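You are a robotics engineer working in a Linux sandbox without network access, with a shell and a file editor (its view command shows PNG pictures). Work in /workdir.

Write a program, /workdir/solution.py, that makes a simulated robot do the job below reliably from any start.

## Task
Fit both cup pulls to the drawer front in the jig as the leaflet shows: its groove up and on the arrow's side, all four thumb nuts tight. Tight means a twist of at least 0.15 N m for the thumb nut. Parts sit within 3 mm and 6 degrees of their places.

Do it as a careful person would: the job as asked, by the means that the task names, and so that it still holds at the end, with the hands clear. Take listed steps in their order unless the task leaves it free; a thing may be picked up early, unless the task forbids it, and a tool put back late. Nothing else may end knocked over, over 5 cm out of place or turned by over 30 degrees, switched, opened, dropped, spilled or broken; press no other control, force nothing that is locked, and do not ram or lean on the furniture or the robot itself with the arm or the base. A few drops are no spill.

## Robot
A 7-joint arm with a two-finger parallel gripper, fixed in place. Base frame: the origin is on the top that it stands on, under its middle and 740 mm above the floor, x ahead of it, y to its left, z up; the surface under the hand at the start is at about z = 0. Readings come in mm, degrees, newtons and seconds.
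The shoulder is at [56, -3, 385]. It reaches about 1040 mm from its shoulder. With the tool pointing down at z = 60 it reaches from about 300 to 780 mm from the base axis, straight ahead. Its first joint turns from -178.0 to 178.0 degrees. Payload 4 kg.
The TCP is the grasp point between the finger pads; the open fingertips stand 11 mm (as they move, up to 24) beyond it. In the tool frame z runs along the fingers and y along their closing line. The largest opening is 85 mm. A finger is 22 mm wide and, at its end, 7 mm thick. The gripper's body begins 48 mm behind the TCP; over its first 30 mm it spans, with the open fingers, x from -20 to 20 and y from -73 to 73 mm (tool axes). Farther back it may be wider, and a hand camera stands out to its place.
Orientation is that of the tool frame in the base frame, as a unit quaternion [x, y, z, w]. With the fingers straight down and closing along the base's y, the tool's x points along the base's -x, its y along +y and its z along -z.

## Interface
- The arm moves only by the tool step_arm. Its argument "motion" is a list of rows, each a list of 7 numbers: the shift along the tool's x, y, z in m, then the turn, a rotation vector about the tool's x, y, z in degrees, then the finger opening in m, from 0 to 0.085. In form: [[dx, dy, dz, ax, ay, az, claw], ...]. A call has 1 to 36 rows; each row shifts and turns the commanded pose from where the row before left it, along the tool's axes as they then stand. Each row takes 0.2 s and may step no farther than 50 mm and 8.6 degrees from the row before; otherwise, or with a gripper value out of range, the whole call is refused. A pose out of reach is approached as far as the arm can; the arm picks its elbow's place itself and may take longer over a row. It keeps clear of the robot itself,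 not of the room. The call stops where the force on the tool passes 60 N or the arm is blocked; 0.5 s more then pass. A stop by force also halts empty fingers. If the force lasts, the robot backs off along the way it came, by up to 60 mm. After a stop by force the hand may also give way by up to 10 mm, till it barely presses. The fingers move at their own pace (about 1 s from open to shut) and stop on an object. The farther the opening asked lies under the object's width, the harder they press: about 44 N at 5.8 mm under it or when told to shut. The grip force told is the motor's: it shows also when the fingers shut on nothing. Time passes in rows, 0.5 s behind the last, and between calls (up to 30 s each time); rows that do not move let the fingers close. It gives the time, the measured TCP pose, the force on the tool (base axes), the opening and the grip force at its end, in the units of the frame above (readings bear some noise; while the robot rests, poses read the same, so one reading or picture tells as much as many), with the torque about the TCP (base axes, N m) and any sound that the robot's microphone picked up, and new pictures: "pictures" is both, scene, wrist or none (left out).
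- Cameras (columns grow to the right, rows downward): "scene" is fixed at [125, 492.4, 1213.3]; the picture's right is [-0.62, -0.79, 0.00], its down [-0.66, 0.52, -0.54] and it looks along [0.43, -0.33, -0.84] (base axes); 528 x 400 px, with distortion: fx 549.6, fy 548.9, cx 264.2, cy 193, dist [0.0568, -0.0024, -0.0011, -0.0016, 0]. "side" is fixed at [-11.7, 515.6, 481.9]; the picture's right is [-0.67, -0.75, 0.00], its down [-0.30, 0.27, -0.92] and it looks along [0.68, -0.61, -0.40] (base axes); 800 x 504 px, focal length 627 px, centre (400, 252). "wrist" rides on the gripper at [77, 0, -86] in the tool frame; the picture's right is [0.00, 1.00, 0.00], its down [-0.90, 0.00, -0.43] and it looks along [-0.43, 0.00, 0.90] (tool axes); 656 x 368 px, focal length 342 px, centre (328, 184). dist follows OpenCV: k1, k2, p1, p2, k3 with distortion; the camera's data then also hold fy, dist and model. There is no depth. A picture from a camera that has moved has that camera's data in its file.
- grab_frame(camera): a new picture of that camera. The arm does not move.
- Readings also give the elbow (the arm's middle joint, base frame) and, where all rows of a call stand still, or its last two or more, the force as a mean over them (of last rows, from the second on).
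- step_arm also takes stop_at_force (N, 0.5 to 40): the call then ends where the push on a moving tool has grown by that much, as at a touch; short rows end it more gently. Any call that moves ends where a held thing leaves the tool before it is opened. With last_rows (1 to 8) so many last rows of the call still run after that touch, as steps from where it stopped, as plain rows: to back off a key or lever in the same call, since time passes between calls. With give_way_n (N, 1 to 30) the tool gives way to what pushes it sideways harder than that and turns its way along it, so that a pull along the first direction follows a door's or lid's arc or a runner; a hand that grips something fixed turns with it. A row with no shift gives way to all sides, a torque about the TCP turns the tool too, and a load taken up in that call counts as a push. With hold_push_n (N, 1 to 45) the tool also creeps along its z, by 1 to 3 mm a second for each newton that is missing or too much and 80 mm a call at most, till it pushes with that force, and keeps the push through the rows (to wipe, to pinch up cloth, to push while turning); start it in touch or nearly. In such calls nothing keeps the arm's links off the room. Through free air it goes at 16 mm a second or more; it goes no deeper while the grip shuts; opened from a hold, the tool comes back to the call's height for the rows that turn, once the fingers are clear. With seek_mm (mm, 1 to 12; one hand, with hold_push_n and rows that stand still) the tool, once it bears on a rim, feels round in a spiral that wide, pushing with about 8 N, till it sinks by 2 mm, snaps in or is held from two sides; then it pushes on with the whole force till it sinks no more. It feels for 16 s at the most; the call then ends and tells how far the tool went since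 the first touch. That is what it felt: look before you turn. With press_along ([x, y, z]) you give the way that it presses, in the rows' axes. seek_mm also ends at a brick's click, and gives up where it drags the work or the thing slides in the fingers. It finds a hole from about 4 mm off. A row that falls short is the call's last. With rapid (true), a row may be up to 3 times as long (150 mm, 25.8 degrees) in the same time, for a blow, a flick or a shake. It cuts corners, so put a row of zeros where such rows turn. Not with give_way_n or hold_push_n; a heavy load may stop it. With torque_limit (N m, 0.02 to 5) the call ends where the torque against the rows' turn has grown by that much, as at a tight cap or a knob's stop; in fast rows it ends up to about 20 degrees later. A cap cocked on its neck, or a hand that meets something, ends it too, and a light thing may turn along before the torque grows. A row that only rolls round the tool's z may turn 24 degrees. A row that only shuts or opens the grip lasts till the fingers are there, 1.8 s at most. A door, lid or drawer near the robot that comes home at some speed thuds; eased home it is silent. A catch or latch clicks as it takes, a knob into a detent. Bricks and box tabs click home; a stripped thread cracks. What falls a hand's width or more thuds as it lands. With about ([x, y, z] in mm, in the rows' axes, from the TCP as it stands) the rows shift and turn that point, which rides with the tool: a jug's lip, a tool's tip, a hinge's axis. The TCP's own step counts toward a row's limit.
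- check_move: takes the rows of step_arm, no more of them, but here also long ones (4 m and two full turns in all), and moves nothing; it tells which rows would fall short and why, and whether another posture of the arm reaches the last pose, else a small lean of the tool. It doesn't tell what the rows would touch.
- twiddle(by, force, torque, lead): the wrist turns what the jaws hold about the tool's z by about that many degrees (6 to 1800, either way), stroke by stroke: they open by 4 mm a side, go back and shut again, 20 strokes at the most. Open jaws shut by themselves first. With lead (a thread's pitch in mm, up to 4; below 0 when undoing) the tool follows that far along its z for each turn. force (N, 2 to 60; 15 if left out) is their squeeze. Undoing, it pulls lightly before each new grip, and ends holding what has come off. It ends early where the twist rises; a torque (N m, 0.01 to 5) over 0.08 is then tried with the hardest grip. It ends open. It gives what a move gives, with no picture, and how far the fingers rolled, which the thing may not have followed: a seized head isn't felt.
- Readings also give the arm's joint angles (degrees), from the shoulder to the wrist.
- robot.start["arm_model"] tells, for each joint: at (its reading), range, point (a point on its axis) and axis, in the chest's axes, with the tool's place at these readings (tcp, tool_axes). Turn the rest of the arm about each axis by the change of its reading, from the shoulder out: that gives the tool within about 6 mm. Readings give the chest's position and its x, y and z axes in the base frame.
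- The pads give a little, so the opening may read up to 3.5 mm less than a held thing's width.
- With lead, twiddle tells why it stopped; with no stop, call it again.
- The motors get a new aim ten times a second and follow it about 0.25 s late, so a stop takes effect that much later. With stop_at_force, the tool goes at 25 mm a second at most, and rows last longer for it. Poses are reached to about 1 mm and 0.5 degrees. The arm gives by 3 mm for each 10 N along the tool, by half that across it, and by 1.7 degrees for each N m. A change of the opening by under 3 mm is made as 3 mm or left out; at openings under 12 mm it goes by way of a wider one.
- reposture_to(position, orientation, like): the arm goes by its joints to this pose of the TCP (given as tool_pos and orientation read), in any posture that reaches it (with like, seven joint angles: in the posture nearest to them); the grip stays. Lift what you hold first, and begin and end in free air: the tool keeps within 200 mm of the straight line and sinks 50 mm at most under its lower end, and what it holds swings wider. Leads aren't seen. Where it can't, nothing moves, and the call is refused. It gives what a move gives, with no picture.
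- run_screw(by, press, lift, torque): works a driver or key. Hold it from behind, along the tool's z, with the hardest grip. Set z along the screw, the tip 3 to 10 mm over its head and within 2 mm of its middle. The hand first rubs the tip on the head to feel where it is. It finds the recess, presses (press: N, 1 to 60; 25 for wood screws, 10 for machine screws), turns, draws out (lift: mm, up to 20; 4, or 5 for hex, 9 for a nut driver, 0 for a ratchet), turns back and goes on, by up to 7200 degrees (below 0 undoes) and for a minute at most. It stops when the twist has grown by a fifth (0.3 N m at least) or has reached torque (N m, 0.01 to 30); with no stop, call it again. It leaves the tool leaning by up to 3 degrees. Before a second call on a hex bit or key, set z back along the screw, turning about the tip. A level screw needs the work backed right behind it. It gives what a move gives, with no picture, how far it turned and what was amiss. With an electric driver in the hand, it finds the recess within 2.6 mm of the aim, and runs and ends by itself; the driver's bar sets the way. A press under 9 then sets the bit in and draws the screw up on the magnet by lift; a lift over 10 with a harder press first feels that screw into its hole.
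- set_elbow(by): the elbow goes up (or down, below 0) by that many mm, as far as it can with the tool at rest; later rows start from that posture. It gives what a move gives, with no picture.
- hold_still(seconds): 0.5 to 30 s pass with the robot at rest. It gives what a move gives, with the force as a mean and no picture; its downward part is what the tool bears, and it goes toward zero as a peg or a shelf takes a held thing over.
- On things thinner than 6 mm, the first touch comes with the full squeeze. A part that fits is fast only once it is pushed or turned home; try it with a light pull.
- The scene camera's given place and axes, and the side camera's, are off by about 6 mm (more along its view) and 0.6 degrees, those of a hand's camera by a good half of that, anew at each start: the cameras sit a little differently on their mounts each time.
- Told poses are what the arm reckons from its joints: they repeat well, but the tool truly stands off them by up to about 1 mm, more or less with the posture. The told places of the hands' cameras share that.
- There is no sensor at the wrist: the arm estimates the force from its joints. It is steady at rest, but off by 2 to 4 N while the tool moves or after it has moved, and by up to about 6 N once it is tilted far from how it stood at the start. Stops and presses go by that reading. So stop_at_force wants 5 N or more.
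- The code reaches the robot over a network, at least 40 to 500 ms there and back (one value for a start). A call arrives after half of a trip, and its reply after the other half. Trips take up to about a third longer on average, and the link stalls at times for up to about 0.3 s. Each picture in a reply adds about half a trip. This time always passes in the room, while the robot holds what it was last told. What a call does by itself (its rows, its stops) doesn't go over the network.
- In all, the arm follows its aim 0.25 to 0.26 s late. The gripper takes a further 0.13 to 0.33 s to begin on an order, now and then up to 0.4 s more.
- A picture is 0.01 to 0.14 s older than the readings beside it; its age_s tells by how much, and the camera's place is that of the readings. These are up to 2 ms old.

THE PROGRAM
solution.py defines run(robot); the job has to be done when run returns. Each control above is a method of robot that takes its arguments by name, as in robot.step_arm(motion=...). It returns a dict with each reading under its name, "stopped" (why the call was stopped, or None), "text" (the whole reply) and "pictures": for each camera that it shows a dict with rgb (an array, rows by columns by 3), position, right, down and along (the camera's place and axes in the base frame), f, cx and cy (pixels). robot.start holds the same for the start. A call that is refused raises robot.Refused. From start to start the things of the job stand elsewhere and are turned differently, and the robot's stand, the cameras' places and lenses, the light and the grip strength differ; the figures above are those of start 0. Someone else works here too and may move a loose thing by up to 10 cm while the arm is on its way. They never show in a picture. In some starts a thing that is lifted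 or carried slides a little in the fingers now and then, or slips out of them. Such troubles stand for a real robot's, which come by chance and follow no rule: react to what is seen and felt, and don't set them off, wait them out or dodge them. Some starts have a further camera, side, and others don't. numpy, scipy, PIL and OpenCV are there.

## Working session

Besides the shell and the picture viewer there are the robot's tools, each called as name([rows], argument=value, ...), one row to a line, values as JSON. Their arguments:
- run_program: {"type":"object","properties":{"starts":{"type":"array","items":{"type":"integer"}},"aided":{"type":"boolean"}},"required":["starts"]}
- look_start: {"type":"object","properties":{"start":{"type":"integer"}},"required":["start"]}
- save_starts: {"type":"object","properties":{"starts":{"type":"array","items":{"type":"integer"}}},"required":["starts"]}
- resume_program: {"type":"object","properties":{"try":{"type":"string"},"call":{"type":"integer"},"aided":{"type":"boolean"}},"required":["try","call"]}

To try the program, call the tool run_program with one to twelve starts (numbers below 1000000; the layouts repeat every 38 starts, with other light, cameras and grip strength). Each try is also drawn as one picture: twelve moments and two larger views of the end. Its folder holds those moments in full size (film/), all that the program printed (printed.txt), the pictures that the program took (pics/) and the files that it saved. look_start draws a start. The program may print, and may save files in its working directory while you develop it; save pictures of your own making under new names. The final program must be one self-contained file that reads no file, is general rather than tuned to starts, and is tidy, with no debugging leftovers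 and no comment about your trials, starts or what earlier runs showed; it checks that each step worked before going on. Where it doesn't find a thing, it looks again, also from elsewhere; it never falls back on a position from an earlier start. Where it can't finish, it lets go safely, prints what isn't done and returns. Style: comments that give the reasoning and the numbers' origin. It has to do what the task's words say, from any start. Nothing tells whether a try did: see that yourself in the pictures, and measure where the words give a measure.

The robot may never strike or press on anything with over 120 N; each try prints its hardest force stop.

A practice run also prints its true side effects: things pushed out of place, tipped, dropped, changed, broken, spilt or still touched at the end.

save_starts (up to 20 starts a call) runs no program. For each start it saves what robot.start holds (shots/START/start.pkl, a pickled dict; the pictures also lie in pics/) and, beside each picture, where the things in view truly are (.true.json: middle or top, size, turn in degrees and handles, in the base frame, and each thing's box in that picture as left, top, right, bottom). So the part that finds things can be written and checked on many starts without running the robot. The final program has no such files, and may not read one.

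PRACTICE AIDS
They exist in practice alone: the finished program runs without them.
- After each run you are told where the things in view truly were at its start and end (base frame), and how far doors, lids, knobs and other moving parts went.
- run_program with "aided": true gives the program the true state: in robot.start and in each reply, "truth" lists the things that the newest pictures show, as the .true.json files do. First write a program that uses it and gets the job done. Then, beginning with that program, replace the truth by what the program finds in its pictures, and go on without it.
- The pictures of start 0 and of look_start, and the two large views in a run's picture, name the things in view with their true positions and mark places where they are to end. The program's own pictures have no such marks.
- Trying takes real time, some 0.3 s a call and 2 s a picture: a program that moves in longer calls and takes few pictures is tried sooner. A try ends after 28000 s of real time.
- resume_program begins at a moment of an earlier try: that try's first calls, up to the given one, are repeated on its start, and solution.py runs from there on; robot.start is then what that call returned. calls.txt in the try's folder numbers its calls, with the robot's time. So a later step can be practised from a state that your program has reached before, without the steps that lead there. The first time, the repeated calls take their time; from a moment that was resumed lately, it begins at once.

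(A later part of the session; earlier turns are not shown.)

```bash
cd /workdir/dev; cat p1_geom.py p2_vision.py p3_parts.py
```

```text
import contextlib
import copy
import functools
import itertools
import math
from collections import Counter, namedtuple

import cv2
import numpy as np
from scipy.spatial.transform import Rotation


# ------------------------------------------------------------------ poses (mm, degrees)

def frame(at=(0, 0, 0), turn=(0, 0, 0)):
    """A 4 x 4 pose from a position and a rotation vector."""
    pose = np.eye(4)
    pose[:3, :3] = Rotation.from_rotvec(np.asarray(turn, float), degrees=True).as_matrix()
    pose[:3, 3] = at
    return pose


def shift(x=0.0, y=0.0, z=0.0):
    return frame((x, y, z))


def turn(x=0.0, y=0.0, z=0.0):
    return frame(turn=(x, y, z))


def inverse(pose):
    out = np.eye(4)
    out[:3, :3] = pose[:3, :3].T
    out[:3, 3] = -pose[:3, :3].T @ pose[:3, 3]
    return out


def carry(pose, points):
    return np.asarray(points, float) @ pose[:3, :3].T + pose[:3, 3]


def rotvec(pose):
    return Rotation.from_matrix(pose[:3, :3]).as_rotvec(degrees=True)


def yaw_of(pose):
    return math.degrees(math.atan2(pose[1, 0], pose[0, 0]))


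def tilt_of(pose):
    """How far the pose's z stands off the vertical."""
    return math.degrees(math.acos(np.clip(pose[2, 2], -1, 1)))


def wrap(angle, period=360.0):
    return (angle + period / 2) % period - period / 2


def flat(x, y, z, yaw=0.0):
    return frame((x, y, z), (0, 0, yaw))


def raised(pose, by):
    return shift(z=by) @ pose


def between(first, second, share):
    """The pose that share of the way from one pose to another."""
    pose = first @ frame(turn=share * rotvec(inverse(first) @ second))
    pose[:3, 3] = first[:3, 3] + share * (second[:3, 3] - first[:3, 3])
    return pose


def apart(first, second):
    """Distance and angle between two poses."""
    step = inverse(first) @ second
    return np.linalg.norm(step[:3, 3]), np.linalg.norm(rotvec(step))


def beside_by(first, second):
    """The level distance between two poses."""
    return np.linalg.norm(first[:2, 3] - second[:2, 3])


def resting(pose, points, floor):
    """The pose at the height at which a body stands on a floor."""
    return raised(pose, floor - carry(pose, points)[:, 2].min())


def box(x, y, z):
    return np.array([(a, b, c) for a in x for b in y for c in z], float)


def filled(points, step):
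    """A lattice through the box round some points."""
    return box(*(np.linspace(low, high, 1 + math.ceil((high - low) / step))
                 for low, high in zip(points.min(0), points.max(0))))


def hand(x, y, z, yaw=0.0, lean=0.0):
    """A tool pose with the fingers down.  At yaw 0 they close along y and the camera is on
    the far side, which is the middle of the last joint's range.  A lean points them outward."""
    return flat(x, y, z, yaw) @ turn(y=-lean) @ turn(x=180)


def tip_length(opening):
    """How far the fingertips stand beyond the TCP: they swing on links of 57 mm, from 11 mm
    when open to 24 mm when nearly shut."""
    return math.sqrt(57.0 ** 2 - (opening / 2 - 5.5) ** 2) - 32.8


# ------------------------------------------------------------------ the hand camera

# The camera's nominal mount (robot data); its axes are the picture's right, down and along.
NOMINAL_MOUNT = shift(77, 0, -86) @ turn(y=-25.5) @ turn(z=90)

# Colour weights that are high on a thing and low beside it; ANY takes an edge of any colours.
LIGHT = (0.7, 0.3, 0.0)
DARK = (-0.7, -0.3, 0.0)
STEEL = BLUE = (-1.0, 0.0, 1.0)
COPPER = (1.0, -1.5, 0.0)
ANY = (0.0, 0.0, 0.0)


def tool_pose(reply):
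    """The tool's pose; a picture's axes are told more finely than the quaternion."""
    pose = np.eye(4)
    picture = (reply.get("pictures") or {}).get("wrist")
    if picture:
        axes = np.array([picture["right"], picture["down"], picture["along"]], float).T
        pose[:3, :3] = Rotation.from_matrix(axes @ NOMINAL_MOUNT[:3, :3].T).as_matrix()
    else:
        pose[:3, :3] = Rotation.from_quat(reply["orientation"]).as_matrix()
    pose[:3, 3] = reply["tool_pos"]
    return pose


def finger_boxes(opening):
    """Pad, finger and knuckle of either side as boxes in the tool frame."""
    tip, half = tip_length(opening), opening / 2
    for side in (-1, 1):
        yield box((-11, 11), (side * half, side * (half + 8)), (tip - 38, tip))
        yield box((-8, 8), (side * (half + 6), side * (half + 15)), (tip - 45, tip - 12))
        yield box((-19, 19), (side * (half - 1), side * (half + 45)), (tip - 62, tip - 43))


def hues(colours):
    """Redness and yellowness, which don't change with the brightness.  With the mat made grey
    they are 0.3 and 0.4 on wood, 0.7 and 0.7 on copper, 0.25 and 0.75 on brass, 0 on steel."""
    logs = np.log(colours + 5.0)
    return logs[..., 0] - logs[..., 1], logs[..., 1] - logs[..., 2]


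class View:
    """A picture of the hand camera with the pose that it was taken from."""

    def __init__(self, reply, mount=NOMINAL_MOUNT, balance=(1, 1, 1), margin=4):
        picture = reply["pictures"]["wrist"]
        self.rgb = picture["rgb"][..., :3].astype(np.float32) * np.float32(balance)
        self.full = 255 * balance[0]
        self.smooth = cv2.GaussianBlur(self.rgb, (0, 0), 0.7)
        self.linear = cv2.GaussianBlur((self.rgb / 255) ** 2.2, (0, 0), 0.7)
        self.focal = picture["f"]
        self.centre = np.array([picture["cx"], picture["cy"]]) - 0.5
        self.tool = tool_pose(reply)
        self.opening = reply["grip_width"]
        self.mount = mount
        self.camera = self.tool @ mount
        self.free = np.ones(self.rgb.shape[:2], np.uint8)
        for corners in finger_boxes(self.opening):
            self.hide(carry(self.tool, corners), margin)

    def glaring(self, colours):
        """Where the red has run over, so that the hue tells nothing."""
        return colours[..., 0] > 0.95 * self.full

    def eye(self, pose):
        """The camera's place in a thing's frame."""
        return (inverse(pose) @ self.camera)[:3, 3]

    def within(self, pose):
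        """The same view with a thing's frame for the base frame."""
        view = copy.copy(self)
        view.camera = inverse(pose) @ self.camera
        return view

    def pixels(self, in_camera):
        return in_camera[..., :2] / np.maximum(in_camera[..., 2:], 1.0) * self.focal + self.centre

    def project(self, points):
        return self.pixels(carry(inverse(self.camera), points))

    def shows(self, pose):
        """Whether a thing there would lie well within the picture."""
        return bool(self.usable(self.project(pose[:3, 3]), 50))

    def in_line(self, first, second):
        return np.linalg.norm(self.project(first[:3, 3]) - self.project(second[:3, 3])) < 8

    def tells_apart(self, first, second, points):
        """Whether a body looks different at two poses, by more than a fit's own error."""
        here, there = (self.project(carry(pose, points)) for pose in (first, second))
        seen = self.usable(here) | self.usable(there)
        return seen.any() and np.linalg.norm(here - there, axis=1)[seen].mean() > 2

    def on_plane(self, pixel, z):
        """Where the ray through a pixel meets the level plane at height z; far off, if nowhere."""
        ray = self.camera[:3, :3] @ np.append((np.asarray(pixel) - self.centre) / self.focal, 1)
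        return self.camera[:3, 3] + ray * (z - self.camera[2, 3]) / min(ray[2], -0.01)

    def along_sight(self, pose, rise):
        """A pose that much higher which lies at the same place in the picture."""
        sight = self.camera[:3, 3] - pose[:3, 3]
        return shift(*sight * rise / sight[2]) @ pose

    def outline(self, points):
        return cv2.convexHull(np.round(np.clip(self.project(points), -4e3, 4e3)).astype(np.int32))

    def hide(self, points, margin=3):
        """Takes what lies behind this convex body out of use."""
        hull = self.outline(points)
        cv2.fillConvexPoly(self.free, hull, 0)
        cv2.polylines(self.free, [hull], True, 0, 2 * margin)

    def usable(self, pixels, border=2):
        rows, columns = self.free.shape
        u, v = np.round(pixels[..., 0]).astype(int), np.round(pixels[..., 1]).astype(int)
        inside = (u >= border) & (u < columns - border) & (v >= border) & (v < rows - border)
        return inside & (self.free[np.clip(v, 0, rows - 1), np.clip(u, 0, columns - 1)] > 0)

    def sample(self, pixels, image=None):
        grid = np.ascontiguousarray(pixels, np.float32).reshape(-1, pixels.shape[-2], 2)
        values = cv2.remap(self.smooth if image is None else image, grid, None,
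                           cv2.INTER_LINEAR, borderMode=cv2.BORDER_REPLICATE)
        return values.reshape(pixels.shape[:-1] + values.shape[2:])

    def plan(self, middle, half, z, scale):
        """The level plane at height z as seen from above (columns along x, rows along y):
        colours, where they are valid, and the place of the first pixel."""
        half = np.broadcast_to(half, 2)
        xs, ys = (m + np.arange(-h, h, 1 / scale) for m, h in zip(middle, half))
        points = np.stack([*np.meshgrid(xs, ys), np.full((len(ys), len(xs)), z)], -1)
        pixels = self.project(points)
        return self.sample(pixels), self.usable(pixels), np.array([xs[0], ys[0]])


# ------------------------------------------------------------------ fitting edge models
# An edge model is an array with a row for each sample: point, direction and colour weights.
# Seen from the camera, the thing lies to the left of the direction.

# How many pixels far an edge is sought, round by round, after a good or a rough guess.
NEAR = (6, 4, 2.5, 1.5)
FAR = (12, 9, 6, 4, 2.5, 1.5)


def line(a, b, tone, step=2.0, trim=1.0):
    a, b = np.asarray(a, float), np.asarray(b, float)
    length = np.linalg.norm(b - a)
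    along = np.linspace(trim, length - trim, max(2, round(length / step)))[:, None]
    direction = (b - a) / length
    return np.hstack([a + along * direction, np.tile([*direction, *tone], (len(along), 1))])


def polygon(corners, z, tone, step=2.0, skip=()):
    """The sides of a level face whose corners run counterclockwise."""
    count = len(corners)
    return np.vstack([line((*corners[i], z), (*corners[(i + 1) % count], z), tone, step)
                      for i in range(count) if i not in skip])


def circle(x, y, z, radius, tone, count=24, start=0.0, span=360.0):
    angle = np.radians(start + (np.arange(count) + 0.5) * span / count)
    cos, sin, one = np.cos(angle), np.sin(angle), np.ones(count)
    return np.column_stack([x + radius * cos, y + radius * sin, z * one, -sin, cos, 0 * one,
                            np.outer(one, tone)])


def silhouette(body, eye, tone, step=2.0):
    """The outline of a convex body (a cloud of points) as seen from the eye."""
    corners = body[cv2.convexHull(as_seen(body, body, eye), returnPoints=False)[:, 0]]
    sides = np.roll(corners, -1, 0) - corners
    lengths = np.linalg.norm(sides, axis=1)
    ends = np.cumsum(lengths)
    count = round(ends[-1] / step)
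    along = (np.arange(count) + 0.5) * ends[-1] / count
    side = np.searchsorted(ends, along)
    direction = sides[side] / lengths[side, None]
    points = corners[side] + direction * (along - ends[side] + lengths[side])[:, None]
    return np.hstack([points, direction, np.tile(tone, (count, 1))])


def as_seen(points, body, eye):
    """Points in the plane through the body that faces the eye."""
    back = eye - body.mean(0)
    distance = np.linalg.norm(back)
    axes = Rotation.align_vectors([back], [(0, 0, 1)])[0].as_matrix()
    local = (points - eye) @ axes
    return np.float32(local[:, :2] * distance / np.maximum(-local[:, 2:], 1.0))


def beside(edges, body, eye, margin=1.0):
    """The edges that the eye doesn't see in line with a convex body."""
    hull = cv2.convexHull(as_seen(body, body, eye))[:, 0]
    sides = np.roll(hull, -1, 0) - hull
    outward = sides[:, ::-1] * (1, -1) / np.linalg.norm(sides, axis=1, keepdims=True)
    outside = as_seen(edges[:, :3], body, eye) @ outward.T - (hull * outward).sum(1)
    return edges[outside.max(1) > margin]


def turned_body(x, y, *rings):
    """A body that is round about an upright axis, from its radius at some heights."""
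    return np.vstack([circle(x, y, z, radius, ANY, 36)[:, :3] for radius, z in rings])


def moved(pose, edges):
    return np.hstack([carry(pose, edges[:, :3]), edges[:, 3:6] @ pose[:3, :3].T, edges[:, 6:]])


def find_edges(view, to_camera, edges, reach):
    """Looks across each model edge, up to reach pixels far, for the picture's edge.  Gives
    the samples in sight, the pixels found, their normals and the contrast there."""
    seen = moved(to_camera, edges)
    at = view.pixels(seen[:, :3])
    along = view.pixels(seen[:, :3] + 0.1 * seen[:, 3:6]) - at
    along /= np.linalg.norm(along, axis=1, keepdims=True) + 1e-9
    inward = np.column_stack([along[:, 1], -along[:, 0]])
    keep = (seen[:, 2] > 20) & view.usable(at + 2 * inward) & view.usable(at - 2 * inward)
    edges, at, along, inward = edges[keep], at[keep], along[keep], inward[keep]
    if not len(edges):
        return edges, at, inward, np.zeros(0)
    steps = np.arange(-reach - 2.5, reach + 2.51, 0.5)
    across = at[:, None] + steps[None, :, None] * inward[:, None]
    profile = sum(view.sample(across + k * along[:, None]) for k in (-1, 0, 1)) / 3
    rise = profile[:, 4:] - profile[:, :-4]
    tone = edges[:, 6:]
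    slope = np.where(tone.any(1)[:, None], np.einsum("nsc,nc->ns", rise, tone),
                     np.linalg.norm(rise, axis=2) / 1.7)
    # Contrast is what exceeds the grain, against the brightness nearby; so it holds in shadow.
    slope = (slope - 2.5) / (profile.mean((1, 2))[:, None] + 15)
    steps = steps[2:-2]
    peak = (slope[:, 3:-3] >= slope[:, 2:-4]) & (slope[:, 3:-3] >= slope[:, 4:-2])
    contrast = np.where(peak, np.clip(slope[:, 3:-3], 0, None), 0)
    best = np.argmax(contrast * np.exp(-0.5 * (steps[3:-3] / reach) ** 2), 1)
    rows = np.arange(len(edges))
    # The lens blurs light, not picture values: the edge's middle is found in linear light.
    light = sum(view.sample(across + k * along[:, None], view.linear) for k in (-1, 0, 1))
    window = (light[:, 4:] - light[:, :-4])[rows[:, None], best[:, None] + np.arange(7)]
    window = np.einsum("nsc,nc->ns", window, window[:, 3])
    top = np.argmax(window[:, 1:-1], 1) + 1
    before, middle, after = (window[rows, top + k] for k in (-1, 0, 1))
    fine = np.clip((after - before) / np.maximum(2 * middle - before - after, 1e-12), -1, 1)
    offset = steps[best + top] + 0.25 * fine
    return edges, at + offset[:, None] * inward, inward, contrast[rows, best]


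def fit(groups, spread, reaches, faint=0.05):
    """Robust least squares of edge models on pictures.  A group is a view, a model (an array,
    or a function of the camera's place in the model's frame) and a function that gives the
    model's pose in the camera's frame from the unknowns.  These start at zero and are
    expected within spread.  Gives the unknowns and, for each group, how many samples are in
    sight and how many of them lie within a pixel of an edge."""
    spread = np.asarray(spread, float)
    unknown = np.zeros(len(spread))
    for reach in reaches:
        found = []
        for view, model, place in groups:
            pose = place(unknown)
            edges = model(inverse(pose)[:3, 3]) if callable(model) else model
            found.append(find_edges(view, pose, edges, reach))

        def misses(values):
            return [((view.pixels(carry(place(values), edges[:, :3])) - at) * normal).sum(1)
                    for (view, _, place), (edges, at, normal, _) in zip(groups, found)]

        trust = np.clip(np.concatenate([f[3] for f in found]) / faint - 0.5, 0, 2) / 2
        miss = np.concatenate(misses(unknown))
        slopes = np.column_stack([(np.concatenate(misses(unknown + 1e-3 * step)) - miss) / 1e-3
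                                  for step in np.diag(spread)])
        change = np.zeros(len(spread))
        for width in (reach, reach / 2, reach / 3, reach / 3, reach / 3):
            weight = trust / (1 + ((miss + slopes @ change) / width) ** 2) ** 2
            weighted = slopes.T * weight
            change = -np.linalg.solve(weighted @ slopes + np.eye(len(spread)),
                                      weighted @ miss + unknown / spread)
        unknown = unknown + change * spread
    support = [(len(miss), int(np.sum((np.abs(miss) < 1.0) & (f[3] > faint))))
               for miss, f in zip(misses(unknown), found)]
    return unknown, support


def fit_pose(views, model, guess, spread, reaches=NEAR, axes=None):
    """Fits a thing's pose; spread is the room along and about its own axes, or the given ones.
    Gives the pose, the share of the samples in sight that agree, and how many do."""
    axes = guess if axes is None else axes
    last = inverse(axes) @ guess

    def placer(first):
        return lambda values: first @ frame(values[:3], values[3:]) @ last

    values, support = fit([(view, model, placer(inverse(view.camera) @ axes)) for view in views],
                          np.maximum(spread, 1e-4), reaches)
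    in_sight, agree = np.sum(support, 0)
    return placer(axes)(values), agree / max(in_sight, 1), agree


def merit(found):
    _, share, count = found
    return share * count



# ------------------------------------------------------------------ the kit's shapes
# Sizes were measured in calibrated pictures.  The jig's frame lies on the table under its
# middle, with x along it and y towards the arrow.

MAT_Z = 9.0
JIG_BASE_Z = 25.0
RAIL_Z = 17.0                  # the rails under the washers
REST_Z = 38.0                  # the tops of a pull's rest
POCKET_Z = 54.0                # ... and of the jig's blocks
PLATE_Z = 54.5                 # a pull's plate stands a little proud of them
POCKETS = (75.0, -75.0)
STUD_X, STUD_Y, STUD_LENGTH, STUD_RADIUS = 32.0, -6.0, 32.0, 2.5
STUDS = (107.0, 43.0, -43.0, -107.0)
FRONT_WIDTH, FRONT_THICK, HOLE_Y = 58.0, 16.0, -6.0
FRONT_Z = PLATE_Z + FRONT_THICK
STUD_Z = PLATE_Z + STUD_LENGTH
WASHER_WIDTH, WASHER_THICK = 18.0, 3.0
NUT_THICK = 13.0
PITCH = 0.8                    # M5


# The jig has two cradles, each a pair of blocks with a pocket; a pull's rest is a third and a
# fourth.  A cradle's frame lies between the tops of its blocks.
BLOCK_TOP = polygon([(-62, 28), (-62, -28), (-44, -28), (-44, -21.5), (-44, 21.5), (-44, 28)],
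                    0, LIGHT, skip=(3,))
CRADLE_EDGES = np.vstack([BLOCK_TOP, moved(turn(z=180), BLOCK_TOP)])
CRADLE = [box((side * 44, side * 62), (-28, 28), (0,)) for side in (-1, 1)]
JIG_EDGES = np.vstack([moved(shift(x, 0, POCKET_Z), CRADLE_EDGES) for x in POCKETS])
JIG_BASE = box((-160, 160), (-40, 40), (JIG_BASE_Z,))
MAT = box((-360, 360), (-140, 180), (MAT_Z,))

# A pull's frame lies in the middle of its plate's stud side; its cup opens towards +y.
PLATE = np.array([(side * x, y, z) for side in (-1, 1) for z in (-3, 0)
                  for x, y in ((52.5, 21), (52.5, -16.5), (48, -21))], float)
CUP = np.array([(43 * math.cos(a) * math.cos(b), 20 - 39 * math.sin(b),
                 -3 - 22 * math.sin(a) * math.cos(b))
                for a in np.linspace(0, math.pi, 19) for b in np.linspace(0, 1.5, 6)])


def stud_body(x, y, foot, tip):
    return turned_body(x, y, (STUD_RADIUS, foot), (STUD_RADIUS, tip - 1), (1.7, tip))


PULL_STUDS = [stud_body(x, STUD_Y, 0, STUD_LENGTH) for x in (-STUD_X, STUD_X)]
PULL = np.vstack([PLATE, CUP, *PULL_STUDS])


def pull_edges(eye):
    copper = np.vstack([beside(silhouette(PLATE, eye, COPPER), CUP, eye, -0.5),
                        beside(silhouette(CUP, eye, COPPER), PLATE, eye)])
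    studs = np.vstack([silhouette(stud, eye, STEEL, 1.5) for stud in PULL_STUDS])
    if eye[2] < 0:
        studs = beside(beside(studs, PLATE, eye), CUP, eye)
    for stud in PULL_STUDS:
        copper = beside(copper, stud, eye)
    return np.vstack([copper, studs])


# The front's frame lies in the middle of its grooved face; the groove is on the +y side.
FRONT = box((-150, 150), (-FRONT_WIDTH / 2, FRONT_WIDTH / 2), (-FRONT_THICK, 0))


def front_edges(eye):
    """The marks and the rim of the face that is turned to the eye.  The grooved face is bare
    wood like the sides, so there only those edges count that hide the side behind them."""
    half = FRONT_WIDTH / 2
    corners = [(-150, -half), (150, -half), (150, half), (-150, half)]
    if eye[2] < 0:
        edges = [polygon(corners, 0, BLUE, 4), *(circle(x, -HOLE_Y, 0, 3.1, DARK) for x in STUDS)]
        return moved(shift(z=-FRONT_THICK) @ turn(x=180), np.vstack(edges))
    shown = [i for i, out in enumerate((-eye[1] - half, eye[0] - 150, eye[1] - half, -eye[0] - 150))
             if out > -2]
    edges = [polygon([(-150, 18), (150, 18), (150, 23), (-150, 23)], 0, DARK, 4, skip=(1, 3)),
             *(circle(x, HOLE_Y, 0, 3.1, DARK, 20) for x in STUDS)]
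    if len(shown) < 4:
        edges.append(polygon(corners, 0, LIGHT, 3, skip=shown))
    return np.vstack(edges)


# A washer's or nut's frame lies in the middle of its top.
WASHER = turned_body(0, 0, (WASHER_WIDTH / 2, -WASHER_THICK), (WASHER_WIDTH / 2, 0))
# Its side mirrors what it lies on, so only the rims of its top are clear.
WASHER_EDGES = np.vstack([circle(0, 0, 0, WASHER_WIDTH / 2, ANY, 38), circle(0, 0, 0, 3, ANY, 12)])
STUD_OVER_WASHER = stud_body(0, 0, 0, STUD_Z - FRONT_Z - WASHER_THICK)
NUT_HEAD = turned_body(0, 0, (10.2, -9), (10.85, -8.3), (10.85, -0.7), (10.2, 0))
NUT_COLLAR = turned_body(0, 0, (7.0, -NUT_THICK), (7.0, -9))


def nut_edges(eye):
    """The outline of head and collar, the bore in the face that is turned to the eye, and the
    near rim of the collar, which tells its two faces apart."""
    edges = [beside(silhouette(body, eye, ANY, 1.5), other, eye, 0.3)
             for body, other in itertools.permutations((NUT_HEAD, NUT_COLLAR))]
    bore = circle(0, 0, 0, 2.7, DARK, 20)
    if eye[2] > 0.3 * np.linalg.norm(eye):
        edges.append(bore)
    elif eye[2] < -0.3 * np.linalg.norm(eye):
        rim = circle(0, 0, 0, 7.0, LIGHT, 10, math.degrees(math.atan2(-eye[1], eye[0])) - 60, 120)
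        edges.append(moved(shift(z=-NUT_THICK) @ turn(x=180), np.vstack([bore, rim])))
    return np.vstack(edges)


def stud_edges(eye):
    """A stud's sides, in a frame at its tip.  Its ends are lost in gleam and dark."""
    edges = silhouette(stud_body(0, 0, -12, 0), eye, STEEL, 0.8)
    return edges[np.abs(edges[:, 5]) > 0.9]
```

```bash
cd /workdir/dev; cat p4_find.py p5_arm.py
```

```text
# ------------------------------------------------------------------ finding things in a picture

def best_matches(layers, origin, scale, pattern, yaws):
    """Turns and slides a pattern (a function of x and y that gives a value for each layer)
    over a plan; gives score, x, y and yaw for each yaw, the best first."""
    reach = np.arange(-170, 170.1, 1 / scale)
    x, y = np.meshgrid(reach, reach)
    pad = len(reach) // 2
    layers = [np.pad(np.float32(layer), pad) for layer in layers]
    found = []
    for yaw in yaws:
        cos, sin = math.cos(math.radians(yaw)), math.sin(math.radians(yaw))
        stencils = pattern(cos * x + sin * y, cos * y - sin * x)
        score = sum(cv2.matchTemplate(layer, np.float32(stencil), cv2.TM_CCORR)
                    for layer, stencil in zip(layers, stencils))
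        _, top, _, at = cv2.minMaxLoc(score)
        found.append((top, *(origin + np.array(at) / scale), yaw))
    return sorted(found, reverse=True)


def contrast_of(inside, outside):
    """A stencil that gives the mean inside less the mean outside."""
    return inside / inside.sum() - outside / outside.sum()


def plan_in_sight(view, z, scale):
    """The plan of all that a picture shows of a level, to 450 mm from the camera."""
    rows, columns = view.free.shape
    corners = np.array([view.on_plane((u, v), z)[:2] for u in (0, columns) for v in (0, rows)])
    corners = np.clip(corners, view.camera[:2, 3] - 450, view.camera[:2, 3] + 450)
    low, high = corners.min(0), corners.max(0)
    return view.plan((low + high) / 2, (high - low) / 2, z, scale)


def find_jig(view):
    """The jig, up to a half turn: four wooden blocks in a row on a grey base."""
    def pattern(x, y):
        blocks = (np.abs(np.abs(np.abs(x) - 75) - 53) < 9) & (np.abs(y) < 28)
        return [contrast_of(blocks, (np.abs(x) < 160) & (np.abs(y) < 42) & ~blocks)]

    colours, valid, origin = plan_in_sight(view, POCKET_Z, 0.4)
    warmth = np.where(valid, np.clip(sum(hues(colours)), 0, 0.9), 0.3)
    fits = [fit_pose([view], JIG_EDGES, flat(x, y, 0, yaw), (5, 5, 8, 0, 0, 3), FAR[1:])
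            for _, x, y, yaw in best_matches([warmth], origin, 0.4, pattern, range(-90, 90, 3))[:3]]
    pose, share, count = max(fits, key=lambda found: found[2])
    return pose if share > 0.6 and count > 0.5 * len(JIG_EDGES) else None


def find_rests(view, z):
    """The cradles whose tops are at this height."""
    def pattern(x, y):
        blocks = (np.abs(np.abs(x) - 53) < 9) & (np.abs(y) < 28)
        return [contrast_of(blocks, (np.abs(np.abs(x) - 60) < 16) & (np.abs(y) < 42) & ~blocks)]

    colours, valid, origin = plan_in_sight(view, z, 0.5)
    # The table is wood too, so only patches under 34 mm wide count.
    wood = cv2.morphologyEx(np.uint8(is_wood(colours) & valid), cv2.MORPH_TOPHAT,
                            np.ones((17, 17), np.uint8))
    rests = []
    for _ in range(5):
        _, x, y, yaw = best_matches([wood], origin, 0.5, pattern, range(-90, 90, 6))[0]
        pose, share, count = fit_pose([view], CRADLE_EDGES, flat(x, y, z, yaw), (4, 4, 0, 0, 0, 3),
                                      FAR)
        if share > 0.5 and count > 0.4 * len(CRADLE_EDGES):
            rests.append(pose)
        for block in CRADLE:
            corners = (carry(pose, block)[:, :2] - origin) * 0.5
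            cv2.fillConvexPoly(wood, cv2.convexHull(np.int32(corners)), 0)
    return rests


def arrow_side(views, jig):
    """1 or -1: on which side of the jig's middle the yellow arrow lies; 0 if it isn't seen."""
    def yellow(side):
        spot = carry(jig, box((-3, 0, 3), side * np.array((20, 23, 26)), (JIG_BASE_Z,)))
        return max(is_brass(colours_at(view, spot)).sum() for view in views) / len(spot)

    return int(yellow(1) > 0.6) - int(yellow(-1) > 0.6)


def colours_at(view, points):
    pixels = view.project(points)
    return view.sample(pixels[None])[0][view.usable(pixels)]


def is_wood(colours):
    red, yellow = hues(colours)
    return (red > 0.15) & (red < 0.45) & (yellow > 0.2)


def is_brass(colours):
    red, yellow = hues(colours)
    return (yellow - red > 0.27) & (yellow > 0.35)


def is_copper(colours):
    """Its sheen washes it out to wood's redness, but leaves it less yellow."""
    red, yellow = hues(colours)
    return (red > 0.47) | (red > np.maximum(yellow + 0.04, 0.22))


def is_blue(colours):
    return sum(hues(colours)) < -0.35


def is_steel(colours):
    red, yellow = hues(colours)
    return (np.abs(red) < 0.17) & (yellow < 0.15)


def find_front(view, planes, yaws=range(-180, 180, 2)):
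    """The front's grooved face near one of the planes: a wooden strip with a dark line and four
    dark holes."""
    def pattern(x, y):
        face = (np.abs(x) < 150) & (np.abs(y) < 29)
        groove = face & (np.abs(y - 20.5) < 3)
        holes = np.hypot(np.abs(np.abs(x) - 75) - STUD_X, y - HOLE_Y) < 4
        around = (np.abs(x) < 165) & (np.abs(y) < 40) & ~face
        return [contrast_of(groove, face) + 0.6 * contrast_of(holes, face),
                0.3 * contrast_of(face, around)]

    fits = []
    for plane in planes:
        colours, valid, origin = plan_in_sight(view.within(plane), 0, 0.5)
        light = np.log(colours[..., 0] + 10)
        closed = cv2.morphologyEx(light, cv2.MORPH_CLOSE, np.ones((7, 7), np.uint8))
        wood = cv2.medianBlur(np.uint8(sum(hues(colours)) > 0.35), 7) * valid
        layers = [np.minimum(closed - light, 0.7) * wood, wood]
        for _, x, y, yaw in best_matches(layers, origin, 0.5, pattern, yaws)[:2]:
            spread = (5, 3, 6, 1 + tilt_of(plane) / 10, 1, 2)
            fits.append(fit_pose([view], front_edges, plane @ flat(x, y, 0, yaw), spread))
    pose, share, count = max(fits, key=lambda found: found[2], default=(None, 0, 0))
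    return [pose] if share > 0.6 and count > 150 else []


def colour_map(view, colour):
    """1 on a colour, -1 off it, and 0 where glare, shadow or a finger leaves it open."""
    votes = np.where(colour(view.smooth), 1.0, -1.0)
    votes[(votes < 0) & view.glaring(view.smooth)] = 0.3
    votes[(votes < 0) & (view.smooth[..., 0] < 25)] = 0
    return np.float32(votes * view.free)


def cover(view, votes, bodies, pose, slide=0):
    """How many pixels of its colour, less those of other colours, a part at this pose would
    cover, and by how many pixels it was slid for that."""
    hulls = [view.outline(carry(pose, body)) for body in bodies]
    left, top, width, height = cv2.boundingRect(np.vstack(hulls))
    stencil = np.zeros((height, width), np.float32)
    for hull in hulls:
        cv2.fillConvexPoly(stencil, hull - (left, top), 1.0)
    window = cv2.warpAffine(votes, np.float32([[1, 0, slide - left], [0, 1, slide - top]]),
                            (width + 2 * slide, height + 2 * slide))
    _, score, _, at = cv2.minMaxLoc(cv2.matchTemplate(window, stencil, cv2.TM_CCORR))
    return score, np.array(at) - slide


def find_by_colour(view, kind, stances, spread):
    """The parts of a kind that has a colour of its own.  Its outline in each stance is slid over
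    each patch of that colour, and the best are fitted to the edges, which tell them apart."""
    votes, parts = colour_map(view, kind.colour), []
    left = votes > 0.5
    length = np.ptp(kind.points[:, 0]) * view.focal / (view.camera[2, 3] - stances[0][2, 3])

    def slid(pose, pixel):
        pose = shift(*view.on_plane(pixel, pose[2, 3]) - pose[:3, 3]) @ pose
        score, by = cover(view, votes, kind.bodies[:2], pose, round(0.4 * length) + 4)
        pixel = pixel + by
        return score, shift(*view.on_plane(pixel, pose[2, 3]) - pose[:3, 3]) @ pose, pixel

    for _ in range(7):
        _, deepest, _, seed = cv2.minMaxLoc(cv2.distanceTransform(np.uint8(left), cv2.DIST_L2, 5))
        if deepest < 2 + 0.045 * length:
            break
        best = sorted((slid(pose, seed) for pose in stances), key=lambda guess: -guess[0])[:14]
        # An outline changes as it is slid, so the best are slid once more.
        pose = kind.fit([view], [slid(pose, pixel)[1] for _, pose, pixel in best], spread)
        taken = np.zeros(left.shape, np.uint8)
        cv2.circle(taken, seed, round(0.25 * length) + 3, 1, -1)
        if pose is not None:
            parts.append(pose)
            cv2.fillConvexPoly(taken, view.outline(carry(pose, np.vstack(kind.bodies[:2]))), 1)
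            votes[taken > 0] = -1
        left &= taken == 0
    return parts


def peaks(score, origin, scale, least, spacing):
    score = score.copy()
    while True:
        _, top, _, at = cv2.minMaxLoc(score)
        if top < least:
            return
        yield origin + np.array(at) / scale
        cv2.circle(score, at, round(spacing * scale), 0.0, -1)


def washer_spots(view, z):
    """Where edges of any colours run round a washer's rim and hole at this height."""
    scale = 1.5
    colours, valid, origin = plan_in_sight(view, z, scale)
    logs = cv2.GaussianBlur(np.log(colours + 10), (0, 0), 1.0)
    along_x, along_y = (cv2.Sobel(logs, -1, dx, 1 - dx) * valid[..., None] for dx in (1, 0))
    score = np.zeros(valid.shape, np.float32)
    for angle in np.arange(8) * math.pi / 8:
        cos, sin = math.cos(angle), math.sin(angle)
        across = np.linalg.norm(cos * along_x + sin * along_y, axis=2)
        along = np.linalg.norm(cos * along_y - sin * along_x, axis=2)
        edge = np.float32(np.clip((across - along) / (across + 0.1), 0, 1))
        for radius, weight in ((9, 0.7), (-9, 0.7), (3, 0.3), (-3, 0.3)):
            move = np.float32([[1, 0, radius * scale * cos], [0, 1, radius * scale * sin]])
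            score += weight / 16 * cv2.warpAffine(edge, move, edge.shape[::-1])
    return peaks(score, origin, scale, 0.25, 12)


# ------------------------------------------------------------------ the arm

OPEN = 85.0
# The links' lengths, from the robot's arm model.
SHOULDER = np.array((60.0, 0.0, 385.0))
UPPER_ARM, FOREARM, HAND_LENGTH = 421.0, 314.0, 310.0
# Over the middle of the arm's reach, and higher than the leaflet.
ABOVE = hand(600, 0, 380, lean=25)


class Setback(Exception):
    """A step went wrong in a way that another try may mend."""


def bearing_of(pose):
    return math.degrees(math.atan2(pose[1, 3], pose[0, 3] - SHOULDER[0]))


def swung(pose, angle):
    """The pose with the first joint turned on by an angle."""
    return shift(*SHOULDER) @ turn(z=angle) @ shift(*-SHOULDER) @ pose


def in_front(pose):
    """Whether a spot lies ahead of the robot, and a hand's width clear of its column."""
    return abs(bearing_of(pose)) < 80 and beside_by(pose, shift(*SHOULDER)) > 150


def roll_of(pose):
    """How far the hand is rolled from the middle of the last joint's range."""
    x_axis, y_axis = (inverse(hand(0, 0, 0, bearing_of(pose))) @ pose)[:2, :2].T
    return math.degrees(math.atan2(x_axis[1] - y_axis[0], x_axis[0] + y_axis[1]))


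def lean_of(pose):
    return 180 - tilt_of(pose)


def reachable(pose):
    """Whether the arm gets there with its elbow up.  The elbow's range lets the wrist be 243 to
    735 mm from the shoulder, and the wrist bends by 117 degrees; a margin is kept to each."""
    wrist = carry(pose, (0, 0, -HAND_LENGTH)) - SHOULDER
    span = np.linalg.norm(wrist)
    if not (260 < span < 724 and in_front(pose)):
        return False
    along = wrist / span
    up = np.array((0, 0, 1)) - along * along[2]
    foot = (span ** 2 + UPPER_ARM ** 2 - FOREARM ** 2) / (2 * span)
    elbow = along * foot + up / np.linalg.norm(up) * math.sqrt(UPPER_ARM ** 2 - foot ** 2)
    bend = math.degrees(math.acos(np.clip((wrist - elbow) @ pose[:3, 2] / FOREARM, -1, 1)))
    return bend < 100 and abs(roll_of(pose)) < 150


def way_between(first, second):
    """Poses along a way that bends round the robot's column, about a row apart.  Halfway the
    hand has the mean roll, so it never turns through the last joint's end."""
    swing = bearing_of(second) - bearing_of(first)
    half = (roll_of(second) - roll_of(first)) / 2
    last = swung(second, -swing)
    middle = between(first @ turn(z=half), last @ turn(z=-half), 0.5)
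    distance, angle = apart(first, swung(middle, swing / 2))
    shares = np.linspace(0, 1, 2 + int(max(distance / 22, angle / 7)))
    way = [*(between(first, middle, share) for share in shares[:-1]),
           *(between(middle, last, share) for share in shares)]
    return [swung(pose, angle) for pose, angle in zip(way, np.linspace(0, swing, len(way)))]


@functools.cache
def hand_points(opening):
    """Points that fill the fingers, the gripper's body, the camera and the wrist."""
    bulk = [box((-22, 22), (-73, 73), (-78, -48)), box((45, 100), (-48, 48), (-110, -72))]
    wrist = turned_body(0, 0, *((48, z) for z in range(-80, -330, -20)))
    return np.vstack([*(filled(corners, 4) for corners in finger_boxes(opening)),
                      *(filled(corners, 8) for corners in bulk), wrist])


class Arm:
    """Takes the hand to poses in the base frame.  Rows are steps from the commanded pose,
    which isn't told, so it is tracked here as aim."""

    def __init__(self, robot):
        self.robot = robot
        self.claw = OPEN
        self.note(robot.start)
        self.aim = self.pose

    def note(self, reply):
        self.reply = reply
        self.pose = tool_pose(reply)
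        self.width = reply["grip_width"]
        return reply

    def use(self, control, **arguments):
        """Calls a control that leaves the commanded pose where it ends."""
        try:
            self.note(getattr(self.robot, control)(**arguments))
        except self.robot.Refused as refusal:
            raise Setback(f"{control} was refused ({refusal})") from None
        self.aim = self.pose
        if control == "twiddle":
            self.claw = min(self.width, OPEN)
        return self.reply

    def rows(self, goals, step, swing):
        rows, at = [], self.aim
        for goal in goals:
            distance, angle = apart(at, goal)
            count = max(1, math.ceil(distance / step), math.ceil(angle / swing))
            for pose in [between(at, goal, (k + 1) / count) for k in range(count)]:
                change = inverse(at) @ pose
                row = [*change[:3, 3] / 1000, *rotvec(change), self.claw / 1000]
                rows.append(([float(value) for value in row], pose))
                at = pose
        return rows

    def move(self, *goals, claw=None, step=40.0, still=0, pictures="none", **options):
        """Goes through the goals, step mm a row; tells whether nothing stopped it."""
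        self.claw = self.claw if claw is None else float(np.clip(claw, 0, OPEN))
        goals = goals or (self.aim,)
        rows = self.rows([*goals, *[goals[-1]] * still], step, min(8.0, step))
        while rows:
            batch, rows = rows[:36], rows[36:]
            self.note(self.robot.step_arm(motion=[row for row, _ in batch],
                                          pictures="none" if rows else pictures, **options))
            self.aim = batch[-1][1]
            # A pose out of reach is approached without a stop.
            if self.reply["stopped"] or max(apart(self.aim, self.pose)) > 6:
                self.aim = self.pose
                return False
        return True

    def rise(self):
        """Goes straight up, out of the way of all on the table, as far as it can."""
        self.move(raised(self.pose, max(ABOVE[2, 3] - self.pose[2, 3], 0)))

    def straighten(self):
        """Goes up and, by its joints, to a posture with the elbow up and each joint in mid
        range.  If it finds no way there, it carries on as it stands."""
        self.rise()
        with contextlib.suppress(Setback):
            self.use("reposture_to", like=[0, 20, 0, 100, 0, 35, 0], position=ABOVE[:3, 3].tolist(),
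                     orientation=Rotation.from_matrix(ABOVE[:3, :3]).as_quat().tolist())

    def rest(self, trust):
        """Draws the tracked aim towards the pose read in free air.  A stop leaves it up to 2 mm
        off, whereas each reading has a chance part of 0.2 mm, so it goes only part of the way."""
        self.aim = between(self.aim, self.pose, trust)

    def settle(self, goal):
        """Stands finely at a pose.  The motors ignore changes of about a millimetre, so each
        correction goes by way of a point 4 mm higher."""
        for trust in (0.7, 0.5, 0.4, 0.3):
            if not self.move(raised(goal, 4), goal, still=1):
                return False
            self.rest(trust)
            if beside_by(self.pose, goal) < 0.35 and apart(self.pose, goal)[1] < 0.25:
                break
        return True

    def grip(self, opening):
        self.move(claw=opening, still=1)
        return self.width
```

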